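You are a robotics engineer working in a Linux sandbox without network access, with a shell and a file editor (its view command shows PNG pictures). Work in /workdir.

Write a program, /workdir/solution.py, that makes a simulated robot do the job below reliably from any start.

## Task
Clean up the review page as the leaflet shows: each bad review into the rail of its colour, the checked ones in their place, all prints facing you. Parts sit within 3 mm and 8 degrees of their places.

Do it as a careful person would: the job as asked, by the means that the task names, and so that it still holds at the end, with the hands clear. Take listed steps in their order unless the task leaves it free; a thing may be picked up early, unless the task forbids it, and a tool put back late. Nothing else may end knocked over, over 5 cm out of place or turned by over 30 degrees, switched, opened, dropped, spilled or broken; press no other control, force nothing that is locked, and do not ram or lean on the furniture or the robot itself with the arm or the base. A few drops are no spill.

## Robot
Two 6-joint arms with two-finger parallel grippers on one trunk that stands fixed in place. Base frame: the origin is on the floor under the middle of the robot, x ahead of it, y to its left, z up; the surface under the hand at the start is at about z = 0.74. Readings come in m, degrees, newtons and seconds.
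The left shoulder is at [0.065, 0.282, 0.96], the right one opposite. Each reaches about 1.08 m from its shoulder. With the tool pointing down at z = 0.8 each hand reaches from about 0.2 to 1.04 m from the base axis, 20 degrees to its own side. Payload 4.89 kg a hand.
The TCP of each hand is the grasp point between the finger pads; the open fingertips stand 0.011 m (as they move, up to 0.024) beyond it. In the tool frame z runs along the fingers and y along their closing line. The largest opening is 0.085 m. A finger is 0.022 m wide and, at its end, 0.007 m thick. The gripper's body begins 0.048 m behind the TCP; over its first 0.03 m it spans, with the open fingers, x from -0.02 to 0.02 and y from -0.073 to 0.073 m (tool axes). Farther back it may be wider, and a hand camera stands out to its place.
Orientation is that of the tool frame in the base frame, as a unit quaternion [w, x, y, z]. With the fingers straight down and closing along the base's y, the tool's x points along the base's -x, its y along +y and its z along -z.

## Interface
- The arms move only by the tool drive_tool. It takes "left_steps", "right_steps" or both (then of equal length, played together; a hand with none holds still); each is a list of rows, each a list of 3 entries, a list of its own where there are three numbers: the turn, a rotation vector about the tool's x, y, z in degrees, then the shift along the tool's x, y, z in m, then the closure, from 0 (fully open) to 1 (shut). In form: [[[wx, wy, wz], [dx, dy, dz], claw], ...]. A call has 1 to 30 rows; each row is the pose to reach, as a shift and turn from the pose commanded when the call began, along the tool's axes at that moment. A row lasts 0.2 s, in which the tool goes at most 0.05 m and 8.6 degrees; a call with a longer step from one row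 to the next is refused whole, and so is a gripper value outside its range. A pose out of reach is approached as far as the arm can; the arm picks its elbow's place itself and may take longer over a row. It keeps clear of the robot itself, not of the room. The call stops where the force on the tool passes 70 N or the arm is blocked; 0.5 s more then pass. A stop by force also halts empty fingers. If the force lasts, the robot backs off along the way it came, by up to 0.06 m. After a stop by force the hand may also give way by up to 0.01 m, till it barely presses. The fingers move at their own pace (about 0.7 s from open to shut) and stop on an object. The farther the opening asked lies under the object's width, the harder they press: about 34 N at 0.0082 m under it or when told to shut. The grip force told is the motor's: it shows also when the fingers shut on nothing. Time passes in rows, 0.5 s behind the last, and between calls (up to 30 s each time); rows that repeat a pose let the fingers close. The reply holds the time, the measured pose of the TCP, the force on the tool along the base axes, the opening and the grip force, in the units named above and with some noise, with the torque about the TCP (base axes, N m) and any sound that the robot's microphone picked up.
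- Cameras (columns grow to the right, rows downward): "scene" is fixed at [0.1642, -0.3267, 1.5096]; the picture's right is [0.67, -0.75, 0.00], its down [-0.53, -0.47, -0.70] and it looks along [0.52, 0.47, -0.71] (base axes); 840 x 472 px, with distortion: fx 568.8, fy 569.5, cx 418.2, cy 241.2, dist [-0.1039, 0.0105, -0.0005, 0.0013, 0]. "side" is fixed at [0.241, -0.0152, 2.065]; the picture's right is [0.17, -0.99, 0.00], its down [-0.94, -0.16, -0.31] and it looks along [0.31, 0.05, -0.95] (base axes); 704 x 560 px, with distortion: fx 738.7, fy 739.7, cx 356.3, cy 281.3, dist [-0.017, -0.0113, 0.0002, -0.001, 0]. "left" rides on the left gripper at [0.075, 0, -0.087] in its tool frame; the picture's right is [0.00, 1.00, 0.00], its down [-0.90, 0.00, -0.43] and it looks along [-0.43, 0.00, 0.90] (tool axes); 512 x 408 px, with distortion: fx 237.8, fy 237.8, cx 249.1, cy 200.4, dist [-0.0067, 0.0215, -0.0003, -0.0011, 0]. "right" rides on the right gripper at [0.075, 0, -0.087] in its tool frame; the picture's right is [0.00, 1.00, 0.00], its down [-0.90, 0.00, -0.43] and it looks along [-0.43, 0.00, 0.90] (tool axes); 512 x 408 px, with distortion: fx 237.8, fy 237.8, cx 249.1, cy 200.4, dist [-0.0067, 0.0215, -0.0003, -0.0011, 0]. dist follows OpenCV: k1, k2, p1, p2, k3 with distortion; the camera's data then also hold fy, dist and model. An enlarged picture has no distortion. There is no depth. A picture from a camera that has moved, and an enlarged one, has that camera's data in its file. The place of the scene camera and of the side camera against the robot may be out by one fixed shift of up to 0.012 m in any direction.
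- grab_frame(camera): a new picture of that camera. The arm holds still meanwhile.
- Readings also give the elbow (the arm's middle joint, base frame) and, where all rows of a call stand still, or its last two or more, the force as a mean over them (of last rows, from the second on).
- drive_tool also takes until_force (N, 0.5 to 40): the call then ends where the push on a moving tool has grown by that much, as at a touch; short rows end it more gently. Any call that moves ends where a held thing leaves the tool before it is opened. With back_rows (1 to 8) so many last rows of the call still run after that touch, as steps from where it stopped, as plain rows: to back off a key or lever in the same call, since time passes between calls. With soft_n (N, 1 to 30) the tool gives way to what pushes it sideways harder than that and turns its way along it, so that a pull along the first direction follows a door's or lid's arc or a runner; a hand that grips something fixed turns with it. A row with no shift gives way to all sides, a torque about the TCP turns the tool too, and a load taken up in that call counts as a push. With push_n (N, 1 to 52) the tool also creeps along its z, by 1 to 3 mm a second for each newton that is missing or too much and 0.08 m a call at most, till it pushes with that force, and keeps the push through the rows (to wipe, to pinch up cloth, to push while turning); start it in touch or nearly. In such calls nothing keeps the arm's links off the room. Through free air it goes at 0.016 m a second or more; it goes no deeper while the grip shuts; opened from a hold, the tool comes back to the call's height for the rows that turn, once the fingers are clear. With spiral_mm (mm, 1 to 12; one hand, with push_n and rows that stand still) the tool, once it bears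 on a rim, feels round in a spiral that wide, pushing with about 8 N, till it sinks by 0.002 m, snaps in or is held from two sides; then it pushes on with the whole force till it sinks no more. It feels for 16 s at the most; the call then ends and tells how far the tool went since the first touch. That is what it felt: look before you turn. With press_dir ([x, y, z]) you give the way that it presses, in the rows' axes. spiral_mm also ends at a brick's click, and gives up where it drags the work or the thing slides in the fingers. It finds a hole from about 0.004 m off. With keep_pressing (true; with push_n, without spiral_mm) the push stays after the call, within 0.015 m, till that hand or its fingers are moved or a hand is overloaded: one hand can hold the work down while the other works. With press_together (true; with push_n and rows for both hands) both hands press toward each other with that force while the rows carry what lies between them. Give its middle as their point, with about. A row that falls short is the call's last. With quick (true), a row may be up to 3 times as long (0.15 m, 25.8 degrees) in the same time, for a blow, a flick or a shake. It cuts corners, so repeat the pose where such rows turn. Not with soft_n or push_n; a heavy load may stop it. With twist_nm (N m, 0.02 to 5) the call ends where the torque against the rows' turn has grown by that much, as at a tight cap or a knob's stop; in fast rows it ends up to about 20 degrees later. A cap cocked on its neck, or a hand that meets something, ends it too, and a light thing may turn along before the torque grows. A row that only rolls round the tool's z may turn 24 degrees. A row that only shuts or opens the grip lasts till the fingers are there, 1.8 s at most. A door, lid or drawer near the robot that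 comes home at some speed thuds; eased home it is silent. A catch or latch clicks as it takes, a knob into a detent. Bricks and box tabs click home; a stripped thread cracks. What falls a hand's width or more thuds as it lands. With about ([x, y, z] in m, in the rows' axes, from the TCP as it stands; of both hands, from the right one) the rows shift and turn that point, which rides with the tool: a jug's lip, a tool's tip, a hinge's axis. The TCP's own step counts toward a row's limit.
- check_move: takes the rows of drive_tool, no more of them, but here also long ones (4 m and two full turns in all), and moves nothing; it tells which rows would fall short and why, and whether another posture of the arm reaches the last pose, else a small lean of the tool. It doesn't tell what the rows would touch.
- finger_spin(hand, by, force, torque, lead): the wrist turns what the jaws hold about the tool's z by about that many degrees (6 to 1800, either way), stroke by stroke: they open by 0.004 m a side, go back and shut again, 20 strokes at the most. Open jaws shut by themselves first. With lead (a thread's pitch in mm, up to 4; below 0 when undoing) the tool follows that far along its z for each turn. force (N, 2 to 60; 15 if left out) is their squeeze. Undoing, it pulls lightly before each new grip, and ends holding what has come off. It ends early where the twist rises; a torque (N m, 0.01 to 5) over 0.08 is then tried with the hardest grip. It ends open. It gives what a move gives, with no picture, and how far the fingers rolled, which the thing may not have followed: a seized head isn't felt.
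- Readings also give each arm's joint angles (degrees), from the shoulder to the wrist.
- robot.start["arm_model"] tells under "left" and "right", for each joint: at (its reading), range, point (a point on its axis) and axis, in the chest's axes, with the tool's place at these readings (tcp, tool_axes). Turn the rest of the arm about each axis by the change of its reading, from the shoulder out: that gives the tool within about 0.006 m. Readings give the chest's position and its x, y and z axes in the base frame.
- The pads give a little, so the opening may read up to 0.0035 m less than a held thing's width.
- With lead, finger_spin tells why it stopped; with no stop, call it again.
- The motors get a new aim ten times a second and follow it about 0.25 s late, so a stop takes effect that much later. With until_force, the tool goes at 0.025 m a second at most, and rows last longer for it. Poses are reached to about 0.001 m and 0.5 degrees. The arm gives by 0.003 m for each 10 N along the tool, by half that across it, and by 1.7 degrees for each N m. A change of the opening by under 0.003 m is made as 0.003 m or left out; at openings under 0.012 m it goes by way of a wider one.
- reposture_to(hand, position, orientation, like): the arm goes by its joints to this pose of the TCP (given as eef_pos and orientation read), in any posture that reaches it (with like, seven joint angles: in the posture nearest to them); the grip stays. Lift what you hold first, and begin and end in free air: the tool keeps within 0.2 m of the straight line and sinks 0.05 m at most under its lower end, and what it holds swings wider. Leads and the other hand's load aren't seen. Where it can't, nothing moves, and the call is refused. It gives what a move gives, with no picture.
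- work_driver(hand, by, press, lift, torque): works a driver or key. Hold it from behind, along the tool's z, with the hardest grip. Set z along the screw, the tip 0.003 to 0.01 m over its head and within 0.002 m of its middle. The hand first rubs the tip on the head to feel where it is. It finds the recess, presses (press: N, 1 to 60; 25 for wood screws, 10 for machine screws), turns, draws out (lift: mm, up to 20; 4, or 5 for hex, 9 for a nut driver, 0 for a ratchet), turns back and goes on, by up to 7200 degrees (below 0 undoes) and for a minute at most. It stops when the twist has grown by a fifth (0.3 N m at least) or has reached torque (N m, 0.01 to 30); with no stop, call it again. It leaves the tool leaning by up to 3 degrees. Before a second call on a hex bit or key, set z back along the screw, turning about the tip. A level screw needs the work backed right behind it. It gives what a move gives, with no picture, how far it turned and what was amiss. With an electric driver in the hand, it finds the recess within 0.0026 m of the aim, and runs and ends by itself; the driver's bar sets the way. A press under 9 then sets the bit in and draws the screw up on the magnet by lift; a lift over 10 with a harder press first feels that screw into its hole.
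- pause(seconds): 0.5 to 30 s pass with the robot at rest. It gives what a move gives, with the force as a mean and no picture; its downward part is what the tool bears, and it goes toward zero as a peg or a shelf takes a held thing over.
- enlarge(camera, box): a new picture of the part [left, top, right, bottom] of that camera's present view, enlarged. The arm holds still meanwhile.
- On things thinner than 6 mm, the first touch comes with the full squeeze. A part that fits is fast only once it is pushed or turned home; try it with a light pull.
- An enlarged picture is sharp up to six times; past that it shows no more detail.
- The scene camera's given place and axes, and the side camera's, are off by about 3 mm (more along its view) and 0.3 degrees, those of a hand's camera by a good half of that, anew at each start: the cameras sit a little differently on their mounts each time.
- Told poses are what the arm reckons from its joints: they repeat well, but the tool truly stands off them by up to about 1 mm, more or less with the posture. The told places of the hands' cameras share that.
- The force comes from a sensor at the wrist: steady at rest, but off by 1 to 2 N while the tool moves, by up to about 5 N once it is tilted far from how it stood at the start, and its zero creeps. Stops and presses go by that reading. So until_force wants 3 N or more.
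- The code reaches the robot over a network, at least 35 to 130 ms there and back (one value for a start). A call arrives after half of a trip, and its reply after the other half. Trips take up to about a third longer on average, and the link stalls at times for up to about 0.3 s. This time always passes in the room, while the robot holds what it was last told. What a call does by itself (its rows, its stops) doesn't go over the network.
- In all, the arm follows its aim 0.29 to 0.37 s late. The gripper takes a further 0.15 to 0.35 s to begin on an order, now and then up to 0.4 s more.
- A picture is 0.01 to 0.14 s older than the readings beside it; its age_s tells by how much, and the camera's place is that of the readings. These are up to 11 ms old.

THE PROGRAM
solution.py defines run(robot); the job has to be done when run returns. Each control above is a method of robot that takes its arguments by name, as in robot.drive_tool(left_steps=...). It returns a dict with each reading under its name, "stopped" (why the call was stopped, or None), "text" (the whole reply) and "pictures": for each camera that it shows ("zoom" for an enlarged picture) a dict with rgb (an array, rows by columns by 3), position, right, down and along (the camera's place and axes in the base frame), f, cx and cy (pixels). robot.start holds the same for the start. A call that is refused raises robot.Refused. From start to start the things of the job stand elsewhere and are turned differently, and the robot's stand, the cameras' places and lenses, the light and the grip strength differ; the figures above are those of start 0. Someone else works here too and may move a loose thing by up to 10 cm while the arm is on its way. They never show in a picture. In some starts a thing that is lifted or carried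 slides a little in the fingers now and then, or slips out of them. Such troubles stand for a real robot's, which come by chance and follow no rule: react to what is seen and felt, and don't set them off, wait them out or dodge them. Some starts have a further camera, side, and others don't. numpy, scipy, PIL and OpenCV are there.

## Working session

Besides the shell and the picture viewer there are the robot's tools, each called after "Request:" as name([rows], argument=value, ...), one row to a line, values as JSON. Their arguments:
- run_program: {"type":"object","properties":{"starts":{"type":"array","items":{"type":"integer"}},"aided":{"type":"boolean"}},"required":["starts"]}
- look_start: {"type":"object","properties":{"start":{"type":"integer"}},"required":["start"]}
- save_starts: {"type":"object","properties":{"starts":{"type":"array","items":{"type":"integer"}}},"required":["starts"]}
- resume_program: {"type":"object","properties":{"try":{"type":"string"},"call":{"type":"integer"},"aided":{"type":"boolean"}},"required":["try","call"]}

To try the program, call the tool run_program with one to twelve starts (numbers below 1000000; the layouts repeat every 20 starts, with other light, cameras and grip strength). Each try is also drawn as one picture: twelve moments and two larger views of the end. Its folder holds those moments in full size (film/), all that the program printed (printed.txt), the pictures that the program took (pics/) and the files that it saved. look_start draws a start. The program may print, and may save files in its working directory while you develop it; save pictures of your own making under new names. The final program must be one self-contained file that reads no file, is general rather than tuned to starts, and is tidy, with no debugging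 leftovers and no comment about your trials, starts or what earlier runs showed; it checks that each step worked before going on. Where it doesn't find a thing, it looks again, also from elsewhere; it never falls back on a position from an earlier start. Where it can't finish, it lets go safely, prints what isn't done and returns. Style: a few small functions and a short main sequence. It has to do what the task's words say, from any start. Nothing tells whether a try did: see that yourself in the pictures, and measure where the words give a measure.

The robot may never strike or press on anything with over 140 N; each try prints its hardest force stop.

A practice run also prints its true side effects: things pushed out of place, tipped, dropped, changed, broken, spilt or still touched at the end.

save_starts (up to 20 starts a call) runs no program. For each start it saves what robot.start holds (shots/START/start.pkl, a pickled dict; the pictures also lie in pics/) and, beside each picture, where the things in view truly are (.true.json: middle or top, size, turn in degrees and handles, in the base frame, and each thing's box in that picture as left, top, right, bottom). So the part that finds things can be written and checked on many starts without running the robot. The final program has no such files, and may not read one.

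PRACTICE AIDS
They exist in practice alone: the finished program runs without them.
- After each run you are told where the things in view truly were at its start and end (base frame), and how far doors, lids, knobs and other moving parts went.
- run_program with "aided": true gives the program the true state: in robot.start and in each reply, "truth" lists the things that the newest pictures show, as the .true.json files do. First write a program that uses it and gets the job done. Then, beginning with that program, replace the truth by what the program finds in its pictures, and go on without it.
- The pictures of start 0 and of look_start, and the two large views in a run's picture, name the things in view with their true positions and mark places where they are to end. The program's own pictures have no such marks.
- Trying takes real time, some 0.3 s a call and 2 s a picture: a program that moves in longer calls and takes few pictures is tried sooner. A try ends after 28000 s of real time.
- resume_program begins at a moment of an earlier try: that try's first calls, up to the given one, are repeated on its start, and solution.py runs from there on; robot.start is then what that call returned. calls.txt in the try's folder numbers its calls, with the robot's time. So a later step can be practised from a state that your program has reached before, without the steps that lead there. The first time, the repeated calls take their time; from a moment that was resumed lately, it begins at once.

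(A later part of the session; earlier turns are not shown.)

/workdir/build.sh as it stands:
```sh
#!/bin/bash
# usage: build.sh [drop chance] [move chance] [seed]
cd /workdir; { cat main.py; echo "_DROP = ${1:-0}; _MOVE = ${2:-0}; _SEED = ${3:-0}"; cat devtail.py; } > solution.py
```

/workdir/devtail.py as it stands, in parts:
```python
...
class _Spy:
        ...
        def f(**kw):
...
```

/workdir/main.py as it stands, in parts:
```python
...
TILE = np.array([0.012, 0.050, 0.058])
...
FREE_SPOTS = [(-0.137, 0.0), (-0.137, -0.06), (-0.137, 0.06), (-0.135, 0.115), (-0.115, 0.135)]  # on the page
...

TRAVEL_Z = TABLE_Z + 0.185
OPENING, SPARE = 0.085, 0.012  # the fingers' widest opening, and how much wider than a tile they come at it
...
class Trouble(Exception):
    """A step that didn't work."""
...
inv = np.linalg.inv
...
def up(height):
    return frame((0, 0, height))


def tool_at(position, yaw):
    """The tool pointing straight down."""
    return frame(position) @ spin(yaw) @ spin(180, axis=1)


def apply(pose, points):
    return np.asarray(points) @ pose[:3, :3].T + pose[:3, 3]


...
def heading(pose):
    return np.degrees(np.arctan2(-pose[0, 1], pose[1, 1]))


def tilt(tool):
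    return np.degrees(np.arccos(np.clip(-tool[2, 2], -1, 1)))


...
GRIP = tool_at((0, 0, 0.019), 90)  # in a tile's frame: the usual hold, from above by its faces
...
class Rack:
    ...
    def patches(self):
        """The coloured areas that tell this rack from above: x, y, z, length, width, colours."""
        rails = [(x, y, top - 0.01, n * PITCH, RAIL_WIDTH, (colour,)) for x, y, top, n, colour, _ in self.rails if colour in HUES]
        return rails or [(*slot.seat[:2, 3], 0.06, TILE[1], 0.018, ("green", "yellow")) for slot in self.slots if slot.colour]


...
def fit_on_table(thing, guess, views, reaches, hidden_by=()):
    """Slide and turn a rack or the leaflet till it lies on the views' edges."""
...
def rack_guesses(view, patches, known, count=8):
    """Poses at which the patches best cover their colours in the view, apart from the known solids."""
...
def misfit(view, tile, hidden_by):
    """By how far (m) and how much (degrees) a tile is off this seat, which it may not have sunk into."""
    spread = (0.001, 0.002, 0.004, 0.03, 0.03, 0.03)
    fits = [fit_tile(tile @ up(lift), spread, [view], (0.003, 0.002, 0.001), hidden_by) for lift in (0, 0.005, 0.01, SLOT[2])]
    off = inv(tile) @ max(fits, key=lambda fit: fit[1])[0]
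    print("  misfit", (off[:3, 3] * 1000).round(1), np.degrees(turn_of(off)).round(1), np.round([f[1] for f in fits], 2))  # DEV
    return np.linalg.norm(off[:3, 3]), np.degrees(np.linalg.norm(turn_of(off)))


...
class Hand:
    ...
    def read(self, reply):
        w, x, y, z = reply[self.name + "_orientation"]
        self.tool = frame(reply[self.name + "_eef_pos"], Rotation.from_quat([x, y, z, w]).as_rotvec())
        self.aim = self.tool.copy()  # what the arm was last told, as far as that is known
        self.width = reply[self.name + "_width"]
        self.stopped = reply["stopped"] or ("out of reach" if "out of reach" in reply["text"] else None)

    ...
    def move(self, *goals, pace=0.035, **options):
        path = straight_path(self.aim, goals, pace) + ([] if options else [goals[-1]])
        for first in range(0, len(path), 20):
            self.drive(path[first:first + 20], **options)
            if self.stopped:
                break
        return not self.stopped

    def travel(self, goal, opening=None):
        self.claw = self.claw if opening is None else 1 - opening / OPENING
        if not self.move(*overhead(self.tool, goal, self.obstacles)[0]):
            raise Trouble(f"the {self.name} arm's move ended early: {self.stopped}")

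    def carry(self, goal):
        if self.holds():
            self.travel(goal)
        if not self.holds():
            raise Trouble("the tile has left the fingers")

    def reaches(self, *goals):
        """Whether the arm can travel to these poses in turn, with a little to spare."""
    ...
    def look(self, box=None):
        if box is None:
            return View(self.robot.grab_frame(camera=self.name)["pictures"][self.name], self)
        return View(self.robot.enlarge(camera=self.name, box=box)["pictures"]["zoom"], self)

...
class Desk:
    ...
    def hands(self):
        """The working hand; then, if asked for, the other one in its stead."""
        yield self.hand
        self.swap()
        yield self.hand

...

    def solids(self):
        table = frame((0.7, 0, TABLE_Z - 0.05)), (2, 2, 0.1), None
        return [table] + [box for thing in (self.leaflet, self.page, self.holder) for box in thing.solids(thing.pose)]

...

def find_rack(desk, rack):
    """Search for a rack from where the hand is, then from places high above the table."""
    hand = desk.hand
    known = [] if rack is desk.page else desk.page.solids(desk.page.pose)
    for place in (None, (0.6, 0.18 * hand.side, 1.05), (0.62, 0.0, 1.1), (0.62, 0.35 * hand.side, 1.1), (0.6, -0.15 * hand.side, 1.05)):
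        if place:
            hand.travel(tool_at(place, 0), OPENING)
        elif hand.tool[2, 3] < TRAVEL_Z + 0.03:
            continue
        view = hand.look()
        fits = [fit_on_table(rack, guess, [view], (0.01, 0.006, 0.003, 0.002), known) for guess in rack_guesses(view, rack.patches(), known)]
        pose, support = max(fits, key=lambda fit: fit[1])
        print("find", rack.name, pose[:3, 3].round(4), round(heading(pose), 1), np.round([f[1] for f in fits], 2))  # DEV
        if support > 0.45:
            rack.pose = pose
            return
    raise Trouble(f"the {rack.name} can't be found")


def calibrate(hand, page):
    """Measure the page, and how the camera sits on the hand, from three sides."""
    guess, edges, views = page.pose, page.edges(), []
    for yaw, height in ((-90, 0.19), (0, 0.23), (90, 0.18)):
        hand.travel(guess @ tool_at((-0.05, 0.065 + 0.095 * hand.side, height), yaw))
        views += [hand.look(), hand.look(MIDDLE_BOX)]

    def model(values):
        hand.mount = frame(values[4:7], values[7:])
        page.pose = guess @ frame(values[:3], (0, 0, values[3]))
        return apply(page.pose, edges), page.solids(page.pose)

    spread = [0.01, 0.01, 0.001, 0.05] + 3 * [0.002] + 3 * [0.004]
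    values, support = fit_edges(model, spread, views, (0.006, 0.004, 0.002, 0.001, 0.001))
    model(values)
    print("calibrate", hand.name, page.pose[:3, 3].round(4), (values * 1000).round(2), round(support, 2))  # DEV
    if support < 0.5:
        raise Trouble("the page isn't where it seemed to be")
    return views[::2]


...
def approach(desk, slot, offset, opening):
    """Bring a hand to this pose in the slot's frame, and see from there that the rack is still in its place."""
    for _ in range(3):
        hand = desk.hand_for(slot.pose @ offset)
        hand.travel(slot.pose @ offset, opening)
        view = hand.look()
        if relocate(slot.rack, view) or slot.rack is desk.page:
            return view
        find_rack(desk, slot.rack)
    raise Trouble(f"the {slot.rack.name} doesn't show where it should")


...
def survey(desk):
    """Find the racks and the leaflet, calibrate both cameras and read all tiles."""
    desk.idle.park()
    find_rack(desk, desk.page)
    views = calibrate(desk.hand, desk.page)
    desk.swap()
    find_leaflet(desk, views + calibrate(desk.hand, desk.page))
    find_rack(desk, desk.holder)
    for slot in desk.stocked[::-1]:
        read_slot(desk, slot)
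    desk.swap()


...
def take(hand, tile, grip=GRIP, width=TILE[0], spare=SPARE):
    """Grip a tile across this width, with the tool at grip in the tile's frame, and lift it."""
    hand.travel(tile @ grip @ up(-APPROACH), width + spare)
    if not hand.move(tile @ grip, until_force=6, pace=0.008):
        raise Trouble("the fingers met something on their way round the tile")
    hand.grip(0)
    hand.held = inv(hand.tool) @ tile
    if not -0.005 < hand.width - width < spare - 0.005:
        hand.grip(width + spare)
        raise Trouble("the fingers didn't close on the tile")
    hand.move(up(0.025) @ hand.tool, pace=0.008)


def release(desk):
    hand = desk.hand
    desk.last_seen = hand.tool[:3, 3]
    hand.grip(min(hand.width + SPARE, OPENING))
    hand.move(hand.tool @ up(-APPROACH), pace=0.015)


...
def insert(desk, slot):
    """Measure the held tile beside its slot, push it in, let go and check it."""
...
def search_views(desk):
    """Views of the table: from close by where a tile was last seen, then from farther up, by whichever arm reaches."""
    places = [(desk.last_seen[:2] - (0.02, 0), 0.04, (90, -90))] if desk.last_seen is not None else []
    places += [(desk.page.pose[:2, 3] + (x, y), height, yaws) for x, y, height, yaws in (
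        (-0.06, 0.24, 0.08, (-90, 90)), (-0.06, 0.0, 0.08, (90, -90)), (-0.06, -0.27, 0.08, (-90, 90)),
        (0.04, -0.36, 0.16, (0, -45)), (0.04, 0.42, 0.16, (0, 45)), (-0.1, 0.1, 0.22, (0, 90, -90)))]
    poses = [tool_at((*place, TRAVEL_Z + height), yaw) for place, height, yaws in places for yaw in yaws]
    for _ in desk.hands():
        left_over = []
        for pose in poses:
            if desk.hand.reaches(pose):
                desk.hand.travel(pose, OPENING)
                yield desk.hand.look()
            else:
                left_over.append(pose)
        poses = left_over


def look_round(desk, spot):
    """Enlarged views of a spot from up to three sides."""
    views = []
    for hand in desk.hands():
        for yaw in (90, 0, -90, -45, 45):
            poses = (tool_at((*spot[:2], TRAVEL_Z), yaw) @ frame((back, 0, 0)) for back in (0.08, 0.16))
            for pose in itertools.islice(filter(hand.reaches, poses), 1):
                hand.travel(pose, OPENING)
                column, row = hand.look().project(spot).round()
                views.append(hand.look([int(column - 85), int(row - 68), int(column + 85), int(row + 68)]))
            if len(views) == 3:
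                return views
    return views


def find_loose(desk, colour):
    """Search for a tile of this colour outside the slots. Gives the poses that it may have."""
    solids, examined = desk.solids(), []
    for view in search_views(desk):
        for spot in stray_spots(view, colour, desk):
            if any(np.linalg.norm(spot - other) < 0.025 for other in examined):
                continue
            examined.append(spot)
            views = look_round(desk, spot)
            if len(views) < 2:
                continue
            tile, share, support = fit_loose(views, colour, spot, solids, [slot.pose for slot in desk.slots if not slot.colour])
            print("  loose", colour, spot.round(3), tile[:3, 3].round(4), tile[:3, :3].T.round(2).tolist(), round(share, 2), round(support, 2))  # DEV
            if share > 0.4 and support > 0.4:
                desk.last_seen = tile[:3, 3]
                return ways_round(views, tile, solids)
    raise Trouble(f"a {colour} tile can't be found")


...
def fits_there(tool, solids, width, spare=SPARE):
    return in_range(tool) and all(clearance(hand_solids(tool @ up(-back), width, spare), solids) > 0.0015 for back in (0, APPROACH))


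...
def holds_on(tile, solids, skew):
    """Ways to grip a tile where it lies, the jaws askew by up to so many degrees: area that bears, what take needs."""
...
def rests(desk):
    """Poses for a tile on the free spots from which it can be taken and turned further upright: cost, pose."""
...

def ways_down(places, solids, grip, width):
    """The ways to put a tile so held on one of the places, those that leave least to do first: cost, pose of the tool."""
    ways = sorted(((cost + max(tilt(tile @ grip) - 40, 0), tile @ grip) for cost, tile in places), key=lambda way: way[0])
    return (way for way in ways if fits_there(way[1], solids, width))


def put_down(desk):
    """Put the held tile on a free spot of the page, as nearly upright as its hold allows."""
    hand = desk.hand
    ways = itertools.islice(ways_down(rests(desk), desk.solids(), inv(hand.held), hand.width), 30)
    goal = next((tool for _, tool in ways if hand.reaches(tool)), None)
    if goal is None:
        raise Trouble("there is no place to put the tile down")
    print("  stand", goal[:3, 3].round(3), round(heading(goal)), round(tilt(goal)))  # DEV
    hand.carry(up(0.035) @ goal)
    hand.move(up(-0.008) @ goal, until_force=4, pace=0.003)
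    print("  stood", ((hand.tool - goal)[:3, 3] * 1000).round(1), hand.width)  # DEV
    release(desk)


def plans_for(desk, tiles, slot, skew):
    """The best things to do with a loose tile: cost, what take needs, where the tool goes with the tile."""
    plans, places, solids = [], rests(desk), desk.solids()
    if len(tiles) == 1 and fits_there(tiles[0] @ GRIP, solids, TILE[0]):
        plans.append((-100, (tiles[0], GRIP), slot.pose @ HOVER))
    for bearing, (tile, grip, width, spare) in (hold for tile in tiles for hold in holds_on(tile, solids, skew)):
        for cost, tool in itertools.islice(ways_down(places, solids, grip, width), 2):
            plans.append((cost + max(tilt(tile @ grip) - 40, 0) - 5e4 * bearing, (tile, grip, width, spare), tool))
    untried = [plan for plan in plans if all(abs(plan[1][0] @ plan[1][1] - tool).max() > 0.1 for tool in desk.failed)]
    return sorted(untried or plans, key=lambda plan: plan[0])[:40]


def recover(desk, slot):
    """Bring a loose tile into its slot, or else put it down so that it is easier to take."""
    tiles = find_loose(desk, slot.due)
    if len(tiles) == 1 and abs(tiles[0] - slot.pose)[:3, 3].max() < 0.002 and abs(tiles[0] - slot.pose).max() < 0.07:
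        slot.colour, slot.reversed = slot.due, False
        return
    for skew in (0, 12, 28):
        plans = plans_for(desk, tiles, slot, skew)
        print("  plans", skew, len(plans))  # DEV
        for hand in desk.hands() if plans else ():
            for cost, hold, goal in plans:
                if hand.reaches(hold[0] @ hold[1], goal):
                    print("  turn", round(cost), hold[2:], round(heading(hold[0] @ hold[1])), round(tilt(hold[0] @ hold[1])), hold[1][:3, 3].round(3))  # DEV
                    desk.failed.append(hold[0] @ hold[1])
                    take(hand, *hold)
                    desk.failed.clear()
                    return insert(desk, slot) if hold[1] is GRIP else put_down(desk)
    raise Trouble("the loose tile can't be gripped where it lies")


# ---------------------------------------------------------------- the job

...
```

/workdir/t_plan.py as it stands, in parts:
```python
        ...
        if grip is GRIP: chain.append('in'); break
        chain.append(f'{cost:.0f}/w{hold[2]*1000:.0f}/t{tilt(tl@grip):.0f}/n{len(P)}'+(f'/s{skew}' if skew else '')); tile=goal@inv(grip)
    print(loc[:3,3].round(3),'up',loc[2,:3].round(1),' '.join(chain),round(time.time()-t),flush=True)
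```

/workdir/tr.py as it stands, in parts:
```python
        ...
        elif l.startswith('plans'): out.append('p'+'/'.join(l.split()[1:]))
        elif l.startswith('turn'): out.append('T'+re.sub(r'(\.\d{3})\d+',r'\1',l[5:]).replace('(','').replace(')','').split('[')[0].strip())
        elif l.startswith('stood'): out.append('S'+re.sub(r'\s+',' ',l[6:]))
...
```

```bash
cd /workdir && cat > /tmp/edit4.py <<'E'
s=open('main.py').read()
def rep(a,b,n=1):
    global s
    assert s.count(a)==n,(a,s.count(a)); s=s.replace(a,b)
def between(a,b,new):
    global s
    i=s.index(a); j=s.index(b,i); s=s[:i]+new+s[j:]
rep('''    def solids(self):
        table =''','''    def views_from(self, poses):
        """Views from these poses: first those that the working hand reaches, then the other one's."""
        for _ in self.hands():
            left_over = []
            for pose in poses:
                if self.hand.reaches(pose):
                    self.hand.travel(pose, OPENING)
                    yield self.hand.look()
                else:
                    left_over.append(pose)
            poses = left_over
            if not poses:
                return

    def solids(self):
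        table =''')
between('def find_rack(','def calibrate(','''def find_rack(desk, rack, near):
    """Search for a rack from places high above the table, round the point near which it is expected."""
    known = [] if rack is desk.page else desk.page.solids(desk.page.pose)
    places = [(-0.08, 0, 1.02), (-0.03, -0.1, 1.08), (-0.1, 0.12, 1.08), (-0.16, -0.05, 1.0), (0, 0, 1.15)]
    fits = [(None, 0)]
    for view in desk.views_from([tool_at(np.add(place, (*near, 0)), 0) for place in places]):
        fits += [fit_on_table(rack, guess, [view], (0.01, 0.006, 0.003, 0.002), known) for guess in rack_guesses(view, rack.patches(), known)]
        print("find", rack.name, max(fits, key=lambda fit: fit[1])[0][:3, 3].round(4), np.round([f[1] for f in fits[-8:]], 2))  # DEV
        if max(support for _, support in fits) > 0.65:
            break
    pose, support = max(fits, key=lambda fit: fit[1])
    if support < 0.45:
        raise Trouble(f"the {rack.name} can't be found")
    rack.pose = pose


''')
rep('find_rack(desk, slot.rack)','find_rack(desk, slot.rack, slot.rack.pose[:2, 3])')
rep('find_rack(desk, desk.page)','find_rack(desk, desk.page, IN_FRONT)')
rep('find_rack(desk, desk.holder)','find_rack(desk, desk.holder, desk.page.pose[:2, 3] - (0.05, 0.27))')
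rep('''TRAVEL_Z =''','''IN_FRONT = (0.65, 0.16)  # where the search for the page begins
TRAVEL_Z =''')
between('''    poses = [tool_at((*place, TRAVEL_Z + height)''','def look_round','''    return desk.views_from([tool_at((*place, TRAVEL_Z + height), yaw) for place, height, yaws in places for yaw in yaws])


''')
rep('if share > 0.4 and support > 0.4','if share > 0.35 and support > 0.5')
rep('''    if not hand.move(tile @ grip, until_force=6, pace=0.008):
        raise Trouble("the fingers met something on their way round the tile")
''','''    if not hand.move(tile @ grip, until_force=6, pace=0.008):
        if np.linalg.norm((hand.tool - tile @ grip)[:3, 3]) > 0.003:
            raise Trouble("the fingers met something on their way round the tile")
        hand.move(hand.tool @ up(-0.002))
''')
between('def ways_down(','def plans_for(','''def ways_down(places, solids, grip, width):
    """The places that a tile so held can be put on, those that leave least to do first: cost, place."""
    ways = sorted(((cost + max(tilt(place @ grip) - 40, 0), place) for cost, place in places), key=lambda way: way[0])
    return ((cost, place) for cost, place in ways if fits_there(place @ grip, solids, width))


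def put_down(desk, place=None):
    """Lower the held tile till it touches: on this place, else on the best in reach, else as it is held."""
    hand = desk.hand
    grip = inv(hand.held)
    if place is None:
        as_held = hand.tool @ hand.held
        as_held[:3, 3] = apply(desk.page.pose, (*FREE_SPOTS[0], 0.04))
        ways = itertools.islice(ways_down(rests(desk), desk.solids(), grip, hand.width), 30)
        place = next((place for _, place in ways if hand.reaches(place @ grip)), as_held)
    print("  stand", place[:3, 3].round(3), round(heading(place @ grip)), round(tilt(place @ grip)))  # DEV
    hand.carry(up(0.045) @ place @ grip)
    hand.move(up(-0.03) @ place @ grip, until_force=4, pace=0.003)
    print("  stood", ((hand.tool - place @ grip)[:3, 3] * 1000).round(1), hand.width)  # DEV
    release(desk)


''')
between('def plans_for(','# ---------------------------------------------------------------- the job','''def plans_for(desk, tiles, slot, skew):
    """The best things to do with a loose tile: cost, what take needs, where the tile goes."""
    plans, places, solids = [], rests(desk), desk.solids()
    if len(tiles) == 1 and fits_there(tiles[0] @ GRIP, solids, TILE[0]):
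        plans.append((-100, (tiles[0], GRIP), up(0.06) @ slot.pose))
    for bearing, (tile, grip, width, spare) in (hold for tile in tiles for hold in holds_on(tile, solids, skew)):
        for cost, place in itertools.islice(ways_down(places, solids, grip, width), 2):
            plans.append((cost + max(tilt(tile @ grip) - 40, 0) - 5e4 * bearing, (tile, grip, width, spare), place))
    untried = [plan for plan in plans if all(abs(plan[1][0] @ plan[1][1] - tool).max() > 0.1 for tool in desk.failed)]
    return sorted(untried or plans, key=lambda plan: plan[0])[:40]


def recover(desk, slot):
    """Bring a loose tile into its slot, or else put it down so that it is easier to take."""
    tiles = find_loose(desk, slot.due)
    if len(tiles) == 1 and abs(tiles[0] - slot.pose)[:3, 3].max() < 0.003 and abs(tiles[0] - slot.pose).max() < 0.1:
        slot.colour, slot.reversed = slot.due, False
        return
    for skew in (0, 12, 28):
        plans = plans_for(desk, tiles, slot, skew)
        print("  plans", skew, len(plans))  # DEV
        for hand in desk.hands() if plans else ():
            for cost, (tile, grip, *widths), place in plans:
                if hand.reaches(tile @ grip, place @ grip):
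                    print("  turn", round(cost), widths, round(heading(tile @ grip)), round(tilt(tile @ grip)), "<", grip[:3, 3].round(3))  # DEV
                    desk.failed.append(tile @ grip)
                    take(hand, tile, grip, *widths)
                    desk.failed.clear()
                    return insert(desk, slot) if grip is GRIP else put_down(desk, place)
    raise Trouble("the loose tile can't be gripped where it lies")


''')
open('main.py','w').write(s)
s=open('tr.py').read()
s=s.replace(".split('[')[0].strip())",".split('<')[0].strip())")
open('tr.py','w').write(s)
s=open('t_plan.py').read()
s=s.replace("tile=goal@inv(grip)","tile=goal"); open('t_plan.py','w').write(s)
E
python3 /tmp/edit4.py && grep -h misfit runs/015_*/out.txt | sed 's/[][]/ /g' | awk '{printf "%.1f %.1f %s %s %s %s\n", sqrt($2*$2+$3*$3+$4*$4), sqrt($5*$5+$6*$6+$7*$7), $8,$9,$10,$11}' | sort -n | awk 'NR%6==0 || NR>46' ; ./build.sh 0.15 0.5 2; python3 -c "import solution"
```

```text
1.3 0.5 0.76 0.88 0.46 0.41
1.5 0.2 0.96 0.96 0.59 0.49
1.5 0.8 1. 1. 0.63 0.67
1.7 0.2 1. 1. 0.64 0.64
1.7 0.5 1. 1. 0.64 0.68
1.9 0.2 1. 1. 0.81 0.74
2.0 0.5 0.92 0.96 0.43 0.44
2.1 0.4 0.96 0.96 0.57 0.49
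2.1 0.5 1. 1. 0.64 0.79
2.1 0.5 1. 1. 0.65 0.81
2.2 0.5 1. 1. 0.79 0.79
2.3 0.8 1. 1. 0.71 0.74
2.4 0.3 1. 1. 0.7 0.7
2.4 0.7 0.96 1. 0.59 0.69
2.6 0.6 0.96 1. 0.65 0.74
```

```bash
cd /workdir && for s in 107 112 116 119; do grep -h misfit runs/015_start$s/out.txt | sed 's/[][]/ /g' | awk '{n++; x+=$2;y+=$3;z+=$4; if($4>m)m=$4} END {printf "%.2f %.2f %.2f max %.1f\n",x/n,y/n,z/n,m}'; done
```

```text
-0.93 0.07 1.55 max 2.2
-0.90 -0.04 1.51 max 2.2
-0.87 -0.09 1.18 max 1.7
-0.98 0.01 1.41 max 2.3
```

```bash
cd /workdir && sed -i 's/spread = (0.001, 0.002, 0.004, 0.03, 0.03, 0.03)/spread = (0.0001, 0.001, 0.004, 0.03, 0.03, 0.03)  # the slot leaves it little play/' main.py && ./build.sh 0.15 0.5 2 && python3 -c "import solution"
```

```text
(no output)
```

Request:
run_program(starts=[101,104,122,123,126,128], aided=true)

```text
start 101: the program ran to its end; ended at 1121 s after 795 calls; force stops 1, the hardest at 81 N; side effects: none; picture: runs/016_start101/film.png
truly, at the start (base frame, m): fake review tile middle [0.575, 0.171, 0.789], turned -90.0 degrees; spam tile middle [0.575, 0.109, 0.789], turned -90.0 degrees; complaint tile middle [0.575, 0.047, 0.789], turned -90.0 degrees; spam tile middle [0.65, 0.202, 0.811], turned -90.0 degrees; complaint tile middle [0.65, 0.14, 0.811], turned -90.0 degrees; fake review tile middle [0.65, 0.078, 0.811], turned -90.0 degrees; spam tile middle [0.65, 0.016, 0.811], turned -90.0 degrees; five-star tile middle [0.524, -0.115, 0.781], turned -92.0 degrees; four-star tile middle [0.522, -0.177, 0.781], turned -92.0 degrees; four-star tile middle [0.592, -0.117, 0.781], turned 88.0 degrees; five-star tile middle [0.59, -0.179, 0.781], turned -92.0 degrees; five-star tile middle [0.661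, -0.088, 0.781], turned -92.0 degrees; four-star tile middle [0.659, -0.15, 0.781], turned -92.0 degrees; five-star tile middle [0.657, -0.212, 0.781], turned 88.0 degrees; tile holder middle [0.591, -0.148, 0.754], turned -92.0 degrees; face plate middle [0.563, -0.585, 0.764], turned -90.0 degrees
truly, at the end (base frame, m): fake review tile middle [0.605, 0.317, 0.799], turned -89.0 degrees; spam tile middle [0.673, 0.286, 0.815], turned -90.0 degrees; complaint tile middle [0.537, 0.317, 0.783], turned -90.0 degrees; spam tile middle [0.673, 0.41, 0.815], turned -90.0 degrees; complaint tile middle [0.537, 0.379, 0.783], turned -90.0 degrees; fake review tile middle [0.605, 0.379, 0.799], turned -90.0 degrees; spam tile middle [0.673, 0.348, 0.815], turned -90.0 degrees; five-star tile middle [0.65, 0.202, 0.811], turned -90.0 degrees; four-star tile middle [0.575, 0.171, 0.789], turned -90.0 degrees; four-star tile middle [0.575, 0.109, 0.789], turned -90.0 degrees; five-star tile middle [0.65, 0.14, 0.811], turned -90.0 degrees; five-star tile middle [0.65, 0.078, 0.819], turned -90.0 degrees; four-star tile middle [0.575, 0.047, 0.789], turned -90.0 degrees; five-star tile middle [0.65, 0.016, 0.811], turned -90.0 degrees; face plate middle [0.563, -0.585, 0.764], turned -90.0 degrees; plate rest middle [0.605, -0.585, 0.747], turned -90.0 degrees
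troubles 6 staged 8 pushes 16 cpu 85 | Done: all tiles sit in their places.

start 104: the program ran to its end; ended at 1013 s after 698 calls; force stops 0; side effects: none; picture: runs/016_start104/film.png
truly, at the start (base frame, m): fake review tile middle [0.675, 0.221, 0.789], turned -90.0 degrees; spam tile middle [0.675, 0.159, 0.789], turned -90.0 degrees; complaint tile middle [0.675, 0.097, 0.789], turned -90.0 degrees; spam tile middle [0.75, 0.252, 0.811], turned -90.0 degrees; complaint tile middle [0.75, 0.19, 0.811], turned -90.0 degrees; fake review tile middle [0.75, 0.128, 0.811], turned -90.0 degrees; spam tile middle [0.75, 0.066, 0.811], turned -90.0 degrees; five-star tile middle [0.666, -0.066, 0.781], turned -95.0 degrees; four-star tile middle [0.661, -0.128, 0.781], turned -95.0 degrees; four-star tile middle [0.734, -0.072, 0.781], turned 85.0 degrees; five-star tile middle [0.729, -0.134, 0.781], turned -95.0 degrees; five-star tile middle [0.805, -0.047, 0.781], turned -95.0 degrees; four-star tile middle [0.799, -0.109, 0.781], turned -95.0 degrees; five-star tile middle [0.794, -0.171, 0.781], turned 85.0 degrees; tile holder middle [0.732, -0.103, 0.754], turned -95.0 degrees
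truly, at the end (base frame, m): fake review tile middle [0.705, 0.367, 0.799], turned -90.0 degrees; spam tile middle [0.773, 0.336, 0.815], turned -90.0 degrees; complaint tile middle [0.637, 0.367, 0.783], turned -90.0 degrees; spam tile middle [0.773, 0.46, 0.815], turned -90.0 degrees; complaint tile middle [0.637, 0.429, 0.783], turned -90.0 degrees; fake review tile middle [0.705, 0.429, 0.799], turned -90.0 degrees; spam tile middle [0.773, 0.398, 0.815], turned -90.0 degrees; five-star tile middle [0.75, 0.252, 0.811], turned -90.0 degrees; four-star tile middle [0.675, 0.221, 0.789], turned -90.0 degrees; four-star tile middle [0.675, 0.159, 0.789], turned -90.0 degrees; five-star tile middle [0.75, 0.19, 0.811], turned -90.0 degrees; five-star tile middle [0.75, 0.066, 0.811], turned -89.0 degrees; four-star tile middle [0.675, 0.097, 0.789], turned -90.0 degrees; five-star tile middle [0.75, 0.128, 0.811], turned -90.0 degrees; face plate middle [0.663, -0.535, 0.764], turned -90.0 degrees; plate rest middle [0.705, -0.535, 0.747], turned -90.0 degrees
troubles 6 staged 10 pushes 14 cpu 71 | Done: all tiles sit in their places.

start 122: the program ran to its end; ended at 2320 s after 1679 calls; force stops 0; side effects: none; picture: runs/016_start122/film.png
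truly, at the start (base frame, m): fake review tile middle [0.575, 0.021, 0.789], turned -90.0 degrees; spam tile middle [0.575, -0.041, 0.789], turned -90.0 degrees; complaint tile middle [0.575, -0.103, 0.789], turned -90.0 degrees; spam tile middle [0.65, 0.052, 0.811], turned -90.0 degrees; complaint tile middle [0.65, -0.01, 0.811], turned -90.0 degrees; fake review tile middle [0.65, -0.072, 0.811], turned -90.0 degrees; spam tile middle [0.65, -0.134, 0.811], turned -90.0 degrees; five-star tile middle [0.541, -0.269, 0.781], turned -89.0 degrees; four-star tile middle [0.543, -0.331, 0.781], turned -89.0 degrees; four-star tile middle [0.609, -0.267, 0.781], turned 91.0 degrees; five-star tile middle [0.611, -0.329, 0.781], turned -89.0 degrees; five-star tile middle [0.676, -0.234, 0.781], turned -89.0 degrees; four-star tile middle [0.678, -0.296, 0.781], turned -89.0 degrees; five-star tile middle [0.68, -0.358, 0.781], turned 91.0 degrees; tile holder middle [0.61, -0.298, 0.754], turned -89.0 degrees; leaflet middle [0.877, 0.085, 0.873], turned -99.0 degrees
truly, at the end (base frame, m): fake review tile middle [0.605, 0.167, 0.799], turned -90.0 degrees; spam tile middle [0.673, 0.136, 0.815], turned -90.0 degrees; complaint tile middle [0.537, 0.167, 0.783], turned -90.0 degrees; spam tile middle [0.673, 0.26, 0.815], turned -90.0 degrees; complaint tile middle [0.537, 0.229, 0.783], turned -90.0 degrees; fake review tile middle [0.605, 0.229, 0.799], turned -90.0 degrees; spam tile middle [0.673, 0.198, 0.815], turned -90.0 degrees; five-star tile middle [0.65, 0.052, 0.811], turned -90.0 degrees; four-star tile middle [0.514, -0.04, 0.777], turned -90.0 degrees; four-star tile middle [0.514, -0.031, 0.835], turned -91.0 degrees; five-star tile middle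 [0.65, -0.072, 0.811], turned -90.0 degrees; five-star tile middle [0.65, -0.01, 0.811], turned -90.0 degrees; four-star tile middle [0.575, 0.021, 0.789], turned -90.0 degrees; five-star tile middle [0.65, -0.134, 0.811], turned -90.0 degrees; caddy middle [0.52, 0.52, 0.757], turned -90.0 degrees; screen spray middle [0.705, 0.56, 0.796], turned -90.0 degrees
troubles 26 staged 12 pushes 17 cpu 210 | Not done: places for tiles in yellow, yellow

start 123: the program ran to its end; ended at 833 s after 596 calls; force stops 0; side effects: none; picture: runs/016_start123/film.png
truly, at the start (base frame, m): fake review tile middle [0.575, 0.021, 0.789], turned -90.0 degrees; spam tile middle [0.575, -0.041, 0.789], turned -90.0 degrees; complaint tile middle [0.575, -0.103, 0.789], turned -90.0 degrees; spam tile middle [0.65, 0.052, 0.811], turned -90.0 degrees; complaint tile middle [0.65, -0.01, 0.811], turned -90.0 degrees; fake review tile middle [0.65, -0.072, 0.811], turned -90.0 degrees; spam tile middle [0.65, -0.134, 0.811], turned -90.0 degrees; five-star tile middle [0.543, -0.277, 0.781], turned -88.0 degrees; four-star tile middle [0.546, -0.339, 0.781], turned -88.0 degrees; four-star tile middle [0.611, -0.275, 0.781], turned 92.0 degrees; five-star tile middle [0.613, -0.337, 0.781], turned -88.0 degrees; five-star tile middle [0.678, -0.241, 0.781], turned -88.0 degrees; four-star tile middle [0.68, -0.303, 0.781], turned -88.0 degrees; five-star tile middle [0.683, -0.365, 0.781], turned 92.0 degrees; tile holder middle [0.612, -0.306, 0.754], turned -88.0 degrees; leaflet middle [0.854, -0.045, 0.873], turned -95.0 degrees
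truly, at the end (base frame, m): fake review tile middle [0.605, 0.167, 0.799], turned -90.0 degrees; spam tile middle [0.673, 0.137, 0.815], turned -90.0 degrees; complaint tile middle [0.537, 0.168, 0.783], turned -90.0 degrees; spam tile middle [0.673, 0.26, 0.815], turned -90.0 degrees; complaint tile middle [0.537, 0.229, 0.783], turned -90.0 degrees; fake review tile middle [0.605, 0.229, 0.799], turned -90.0 degrees; spam tile middle [0.673, 0.198, 0.815], turned -90.0 degrees; five-star tile middle [0.65, 0.052, 0.811], turned -90.0 degrees; four-star tile middle [0.575, 0.022, 0.789], turned -90.0 degrees; four-star tile middle [0.575, -0.041, 0.789], turned -90.0 degrees; five-star tile middle [0.65, -0.01, 0.811], turned -90.0 degrees; five-star tile middle [0.65, -0.072, 0.811], turned -90.0 degrees; four-star tile middle [0.575, -0.103, 0.789], turned -90.0 degrees; five-star tile middle [0.65, -0.134, 0.811], turned -90.0 degrees; caddy middle [0.52, 0.52, 0.757], turned -90.0 degrees; screen spray middle [0.705, 0.56, 0.796], turned -90.0 degrees
troubles 4 staged 4 pushes 15 cpu 52 | Done: all tiles sit in their places.

start 126: the program ran to its end; ended at 950 s after 715 calls; force stops 0; side effects: none; picture: runs/016_start126/film.png
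truly, at the start (base frame, m): fake review tile middle [0.625, 0.121, 0.789], turned -90.0 degrees; spam tile middle [0.625, 0.059, 0.789], turned -90.0 degrees; complaint tile middle [0.625, -0.003, 0.789], turned -90.0 degrees; spam tile middle [0.7, 0.152, 0.811], turned -90.0 degrees; complaint tile middle [0.7, 0.09, 0.811], turned -90.0 degrees; fake review tile middle [0.7, 0.028, 0.811], turned -90.0 degrees; spam tile middle [0.7, -0.034, 0.811], turned -90.0 degrees; five-star tile middle [0.588, -0.169, 0.781], turned -92.0 degrees; four-star tile middle [0.585, -0.231, 0.781], turned -92.0 degrees; four-star tile middle [0.656, -0.171, 0.781], turned 88.0 degrees; five-star tile middle [0.653, -0.233, 0.781], turned -92.0 degrees; five-star tile middle [0.725, -0.143, 0.781], turned -92.0 degrees; four-star tile middle [0.723, -0.205, 0.781], turned -92.0 degrees; five-star tile middle [0.72, -0.267, 0.781], turned 88.0 degrees; tile holder middle [0.655, -0.202, 0.754], turned -92.0 degrees; dusting brush middle [0.755, 0.555, 0.797], turned -90.0 degrees
truly, at the end (base frame, m): fake review tile middle [0.655, 0.267, 0.799], turned -90.0 degrees; spam tile middle [0.723, 0.236, 0.815], turned -90.0 degrees; complaint tile middle [0.587, 0.267, 0.783], turned -90.0 degrees; spam tile middle [0.723, 0.36, 0.815], turned -90.0 degrees; complaint tile middle [0.587, 0.329, 0.783], turned -90.0 degrees; fake review tile middle [0.655, 0.329, 0.799], turned -90.0 degrees; spam tile middle [0.723, 0.298, 0.815], turned -90.0 degrees; five-star tile middle [0.7, 0.152, 0.811], turned -90.0 degrees; four-star tile middle [0.625, 0.121, 0.789], turned -90.0 degrees; four-star tile middle [0.625, 0.059, 0.789], turned -90.0 degrees; five-star tile middle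 [0.7, 0.09, 0.811], turned -90.0 degrees; five-star tile middle [0.7, 0.028, 0.811], turned -90.0 degrees; four-star tile middle [0.625, -0.003, 0.789], turned -90.0 degrees; five-star tile middle [0.7, -0.034, 0.811], turned -90.0 degrees; caddy middle [0.57, 0.62, 0.757], turned -90.0 degrees; face plate middle [0.613, -0.635, 0.764], turned -90.0 degrees
troubles 6 staged 10 pushes 13 cpu 73 | Done: all tiles sit in their places.

start 128: the program ran to its end; ended at 1044 s after 747 calls; force stops 0; side effects: none; picture: runs/016_start128/film.png
truly, at the start (base frame, m): fake review tile middle [0.625, 0.071, 0.789], turned -90.0 degrees; spam tile middle [0.625, 0.009, 0.789], turned -90.0 degrees; complaint tile middle [0.625, -0.053, 0.789], turned -90.0 degrees; spam tile middle [0.7, 0.102, 0.811], turned -90.0 degrees; complaint tile middle [0.7, 0.04, 0.811], turned -90.0 degrees; fake review tile middle [0.7, -0.022, 0.811], turned -90.0 degrees; spam tile middle [0.7, -0.084, 0.811], turned -90.0 degrees; five-star tile middle [0.61, -0.218, 0.781], turned -91.0 degrees; four-star tile middle [0.609, -0.28, 0.781], turned -91.0 degrees; four-star tile middle [0.678, -0.218, 0.781], turned 89.0 degrees; five-star tile middle [0.677, -0.28, 0.781], turned -91.0 degrees; five-star tile middle [0.746, -0.188, 0.781], turned -91.0 degrees; four-star tile middle [0.746, -0.25, 0.781], turned -91.0 degrees; five-star tile middle [0.745, -0.312, 0.781], turned 89.0 degrees; tile holder middle [0.678, -0.249, 0.754], turned -91.0 degrees; dusting brush middle [0.755, 0.505, 0.797], turned -90.0 degrees
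truly, at the end (base frame, m): fake review tile middle [0.655, 0.217, 0.799], turned -90.0 degrees; spam tile middle [0.723, 0.186, 0.815], turned -90.0 degrees; complaint tile middle [0.587, 0.217, 0.783], turned -90.0 degrees; spam tile middle [0.723, 0.311, 0.815], turned -90.0 degrees; complaint tile middle [0.587, 0.279, 0.783], turned -90.0 degrees; fake review tile middle [0.655, 0.279, 0.799], turned -90.0 degrees; spam tile middle [0.723, 0.248, 0.815], turned -90.0 degrees; five-star tile middle [0.7, 0.102, 0.811], turned -90.0 degrees; four-star tile middle [0.625, 0.072, 0.789], turned -90.0 degrees; four-star tile middle [0.625, 0.009, 0.789], turned -89.0 degrees; five-star tile middle [0.7, 0.04, 0.811], turned -90.0 degrees; five-star tile middle [0.7, -0.022, 0.811], turned -90.0 degrees; four-star tile middle [0.625, -0.052, 0.789], turned -90.0 degrees; five-star tile middle [0.694, -0.151, 0.754], turned 69.0 degrees; caddy middle [0.57, 0.57, 0.757], turned -90.0 degrees; face plate middle [0.613, -0.685, 0.764], turned -90.0 degrees
troubles 10 staged 8 pushes 15 cpu 109 | Not done: places for tiles in green
```

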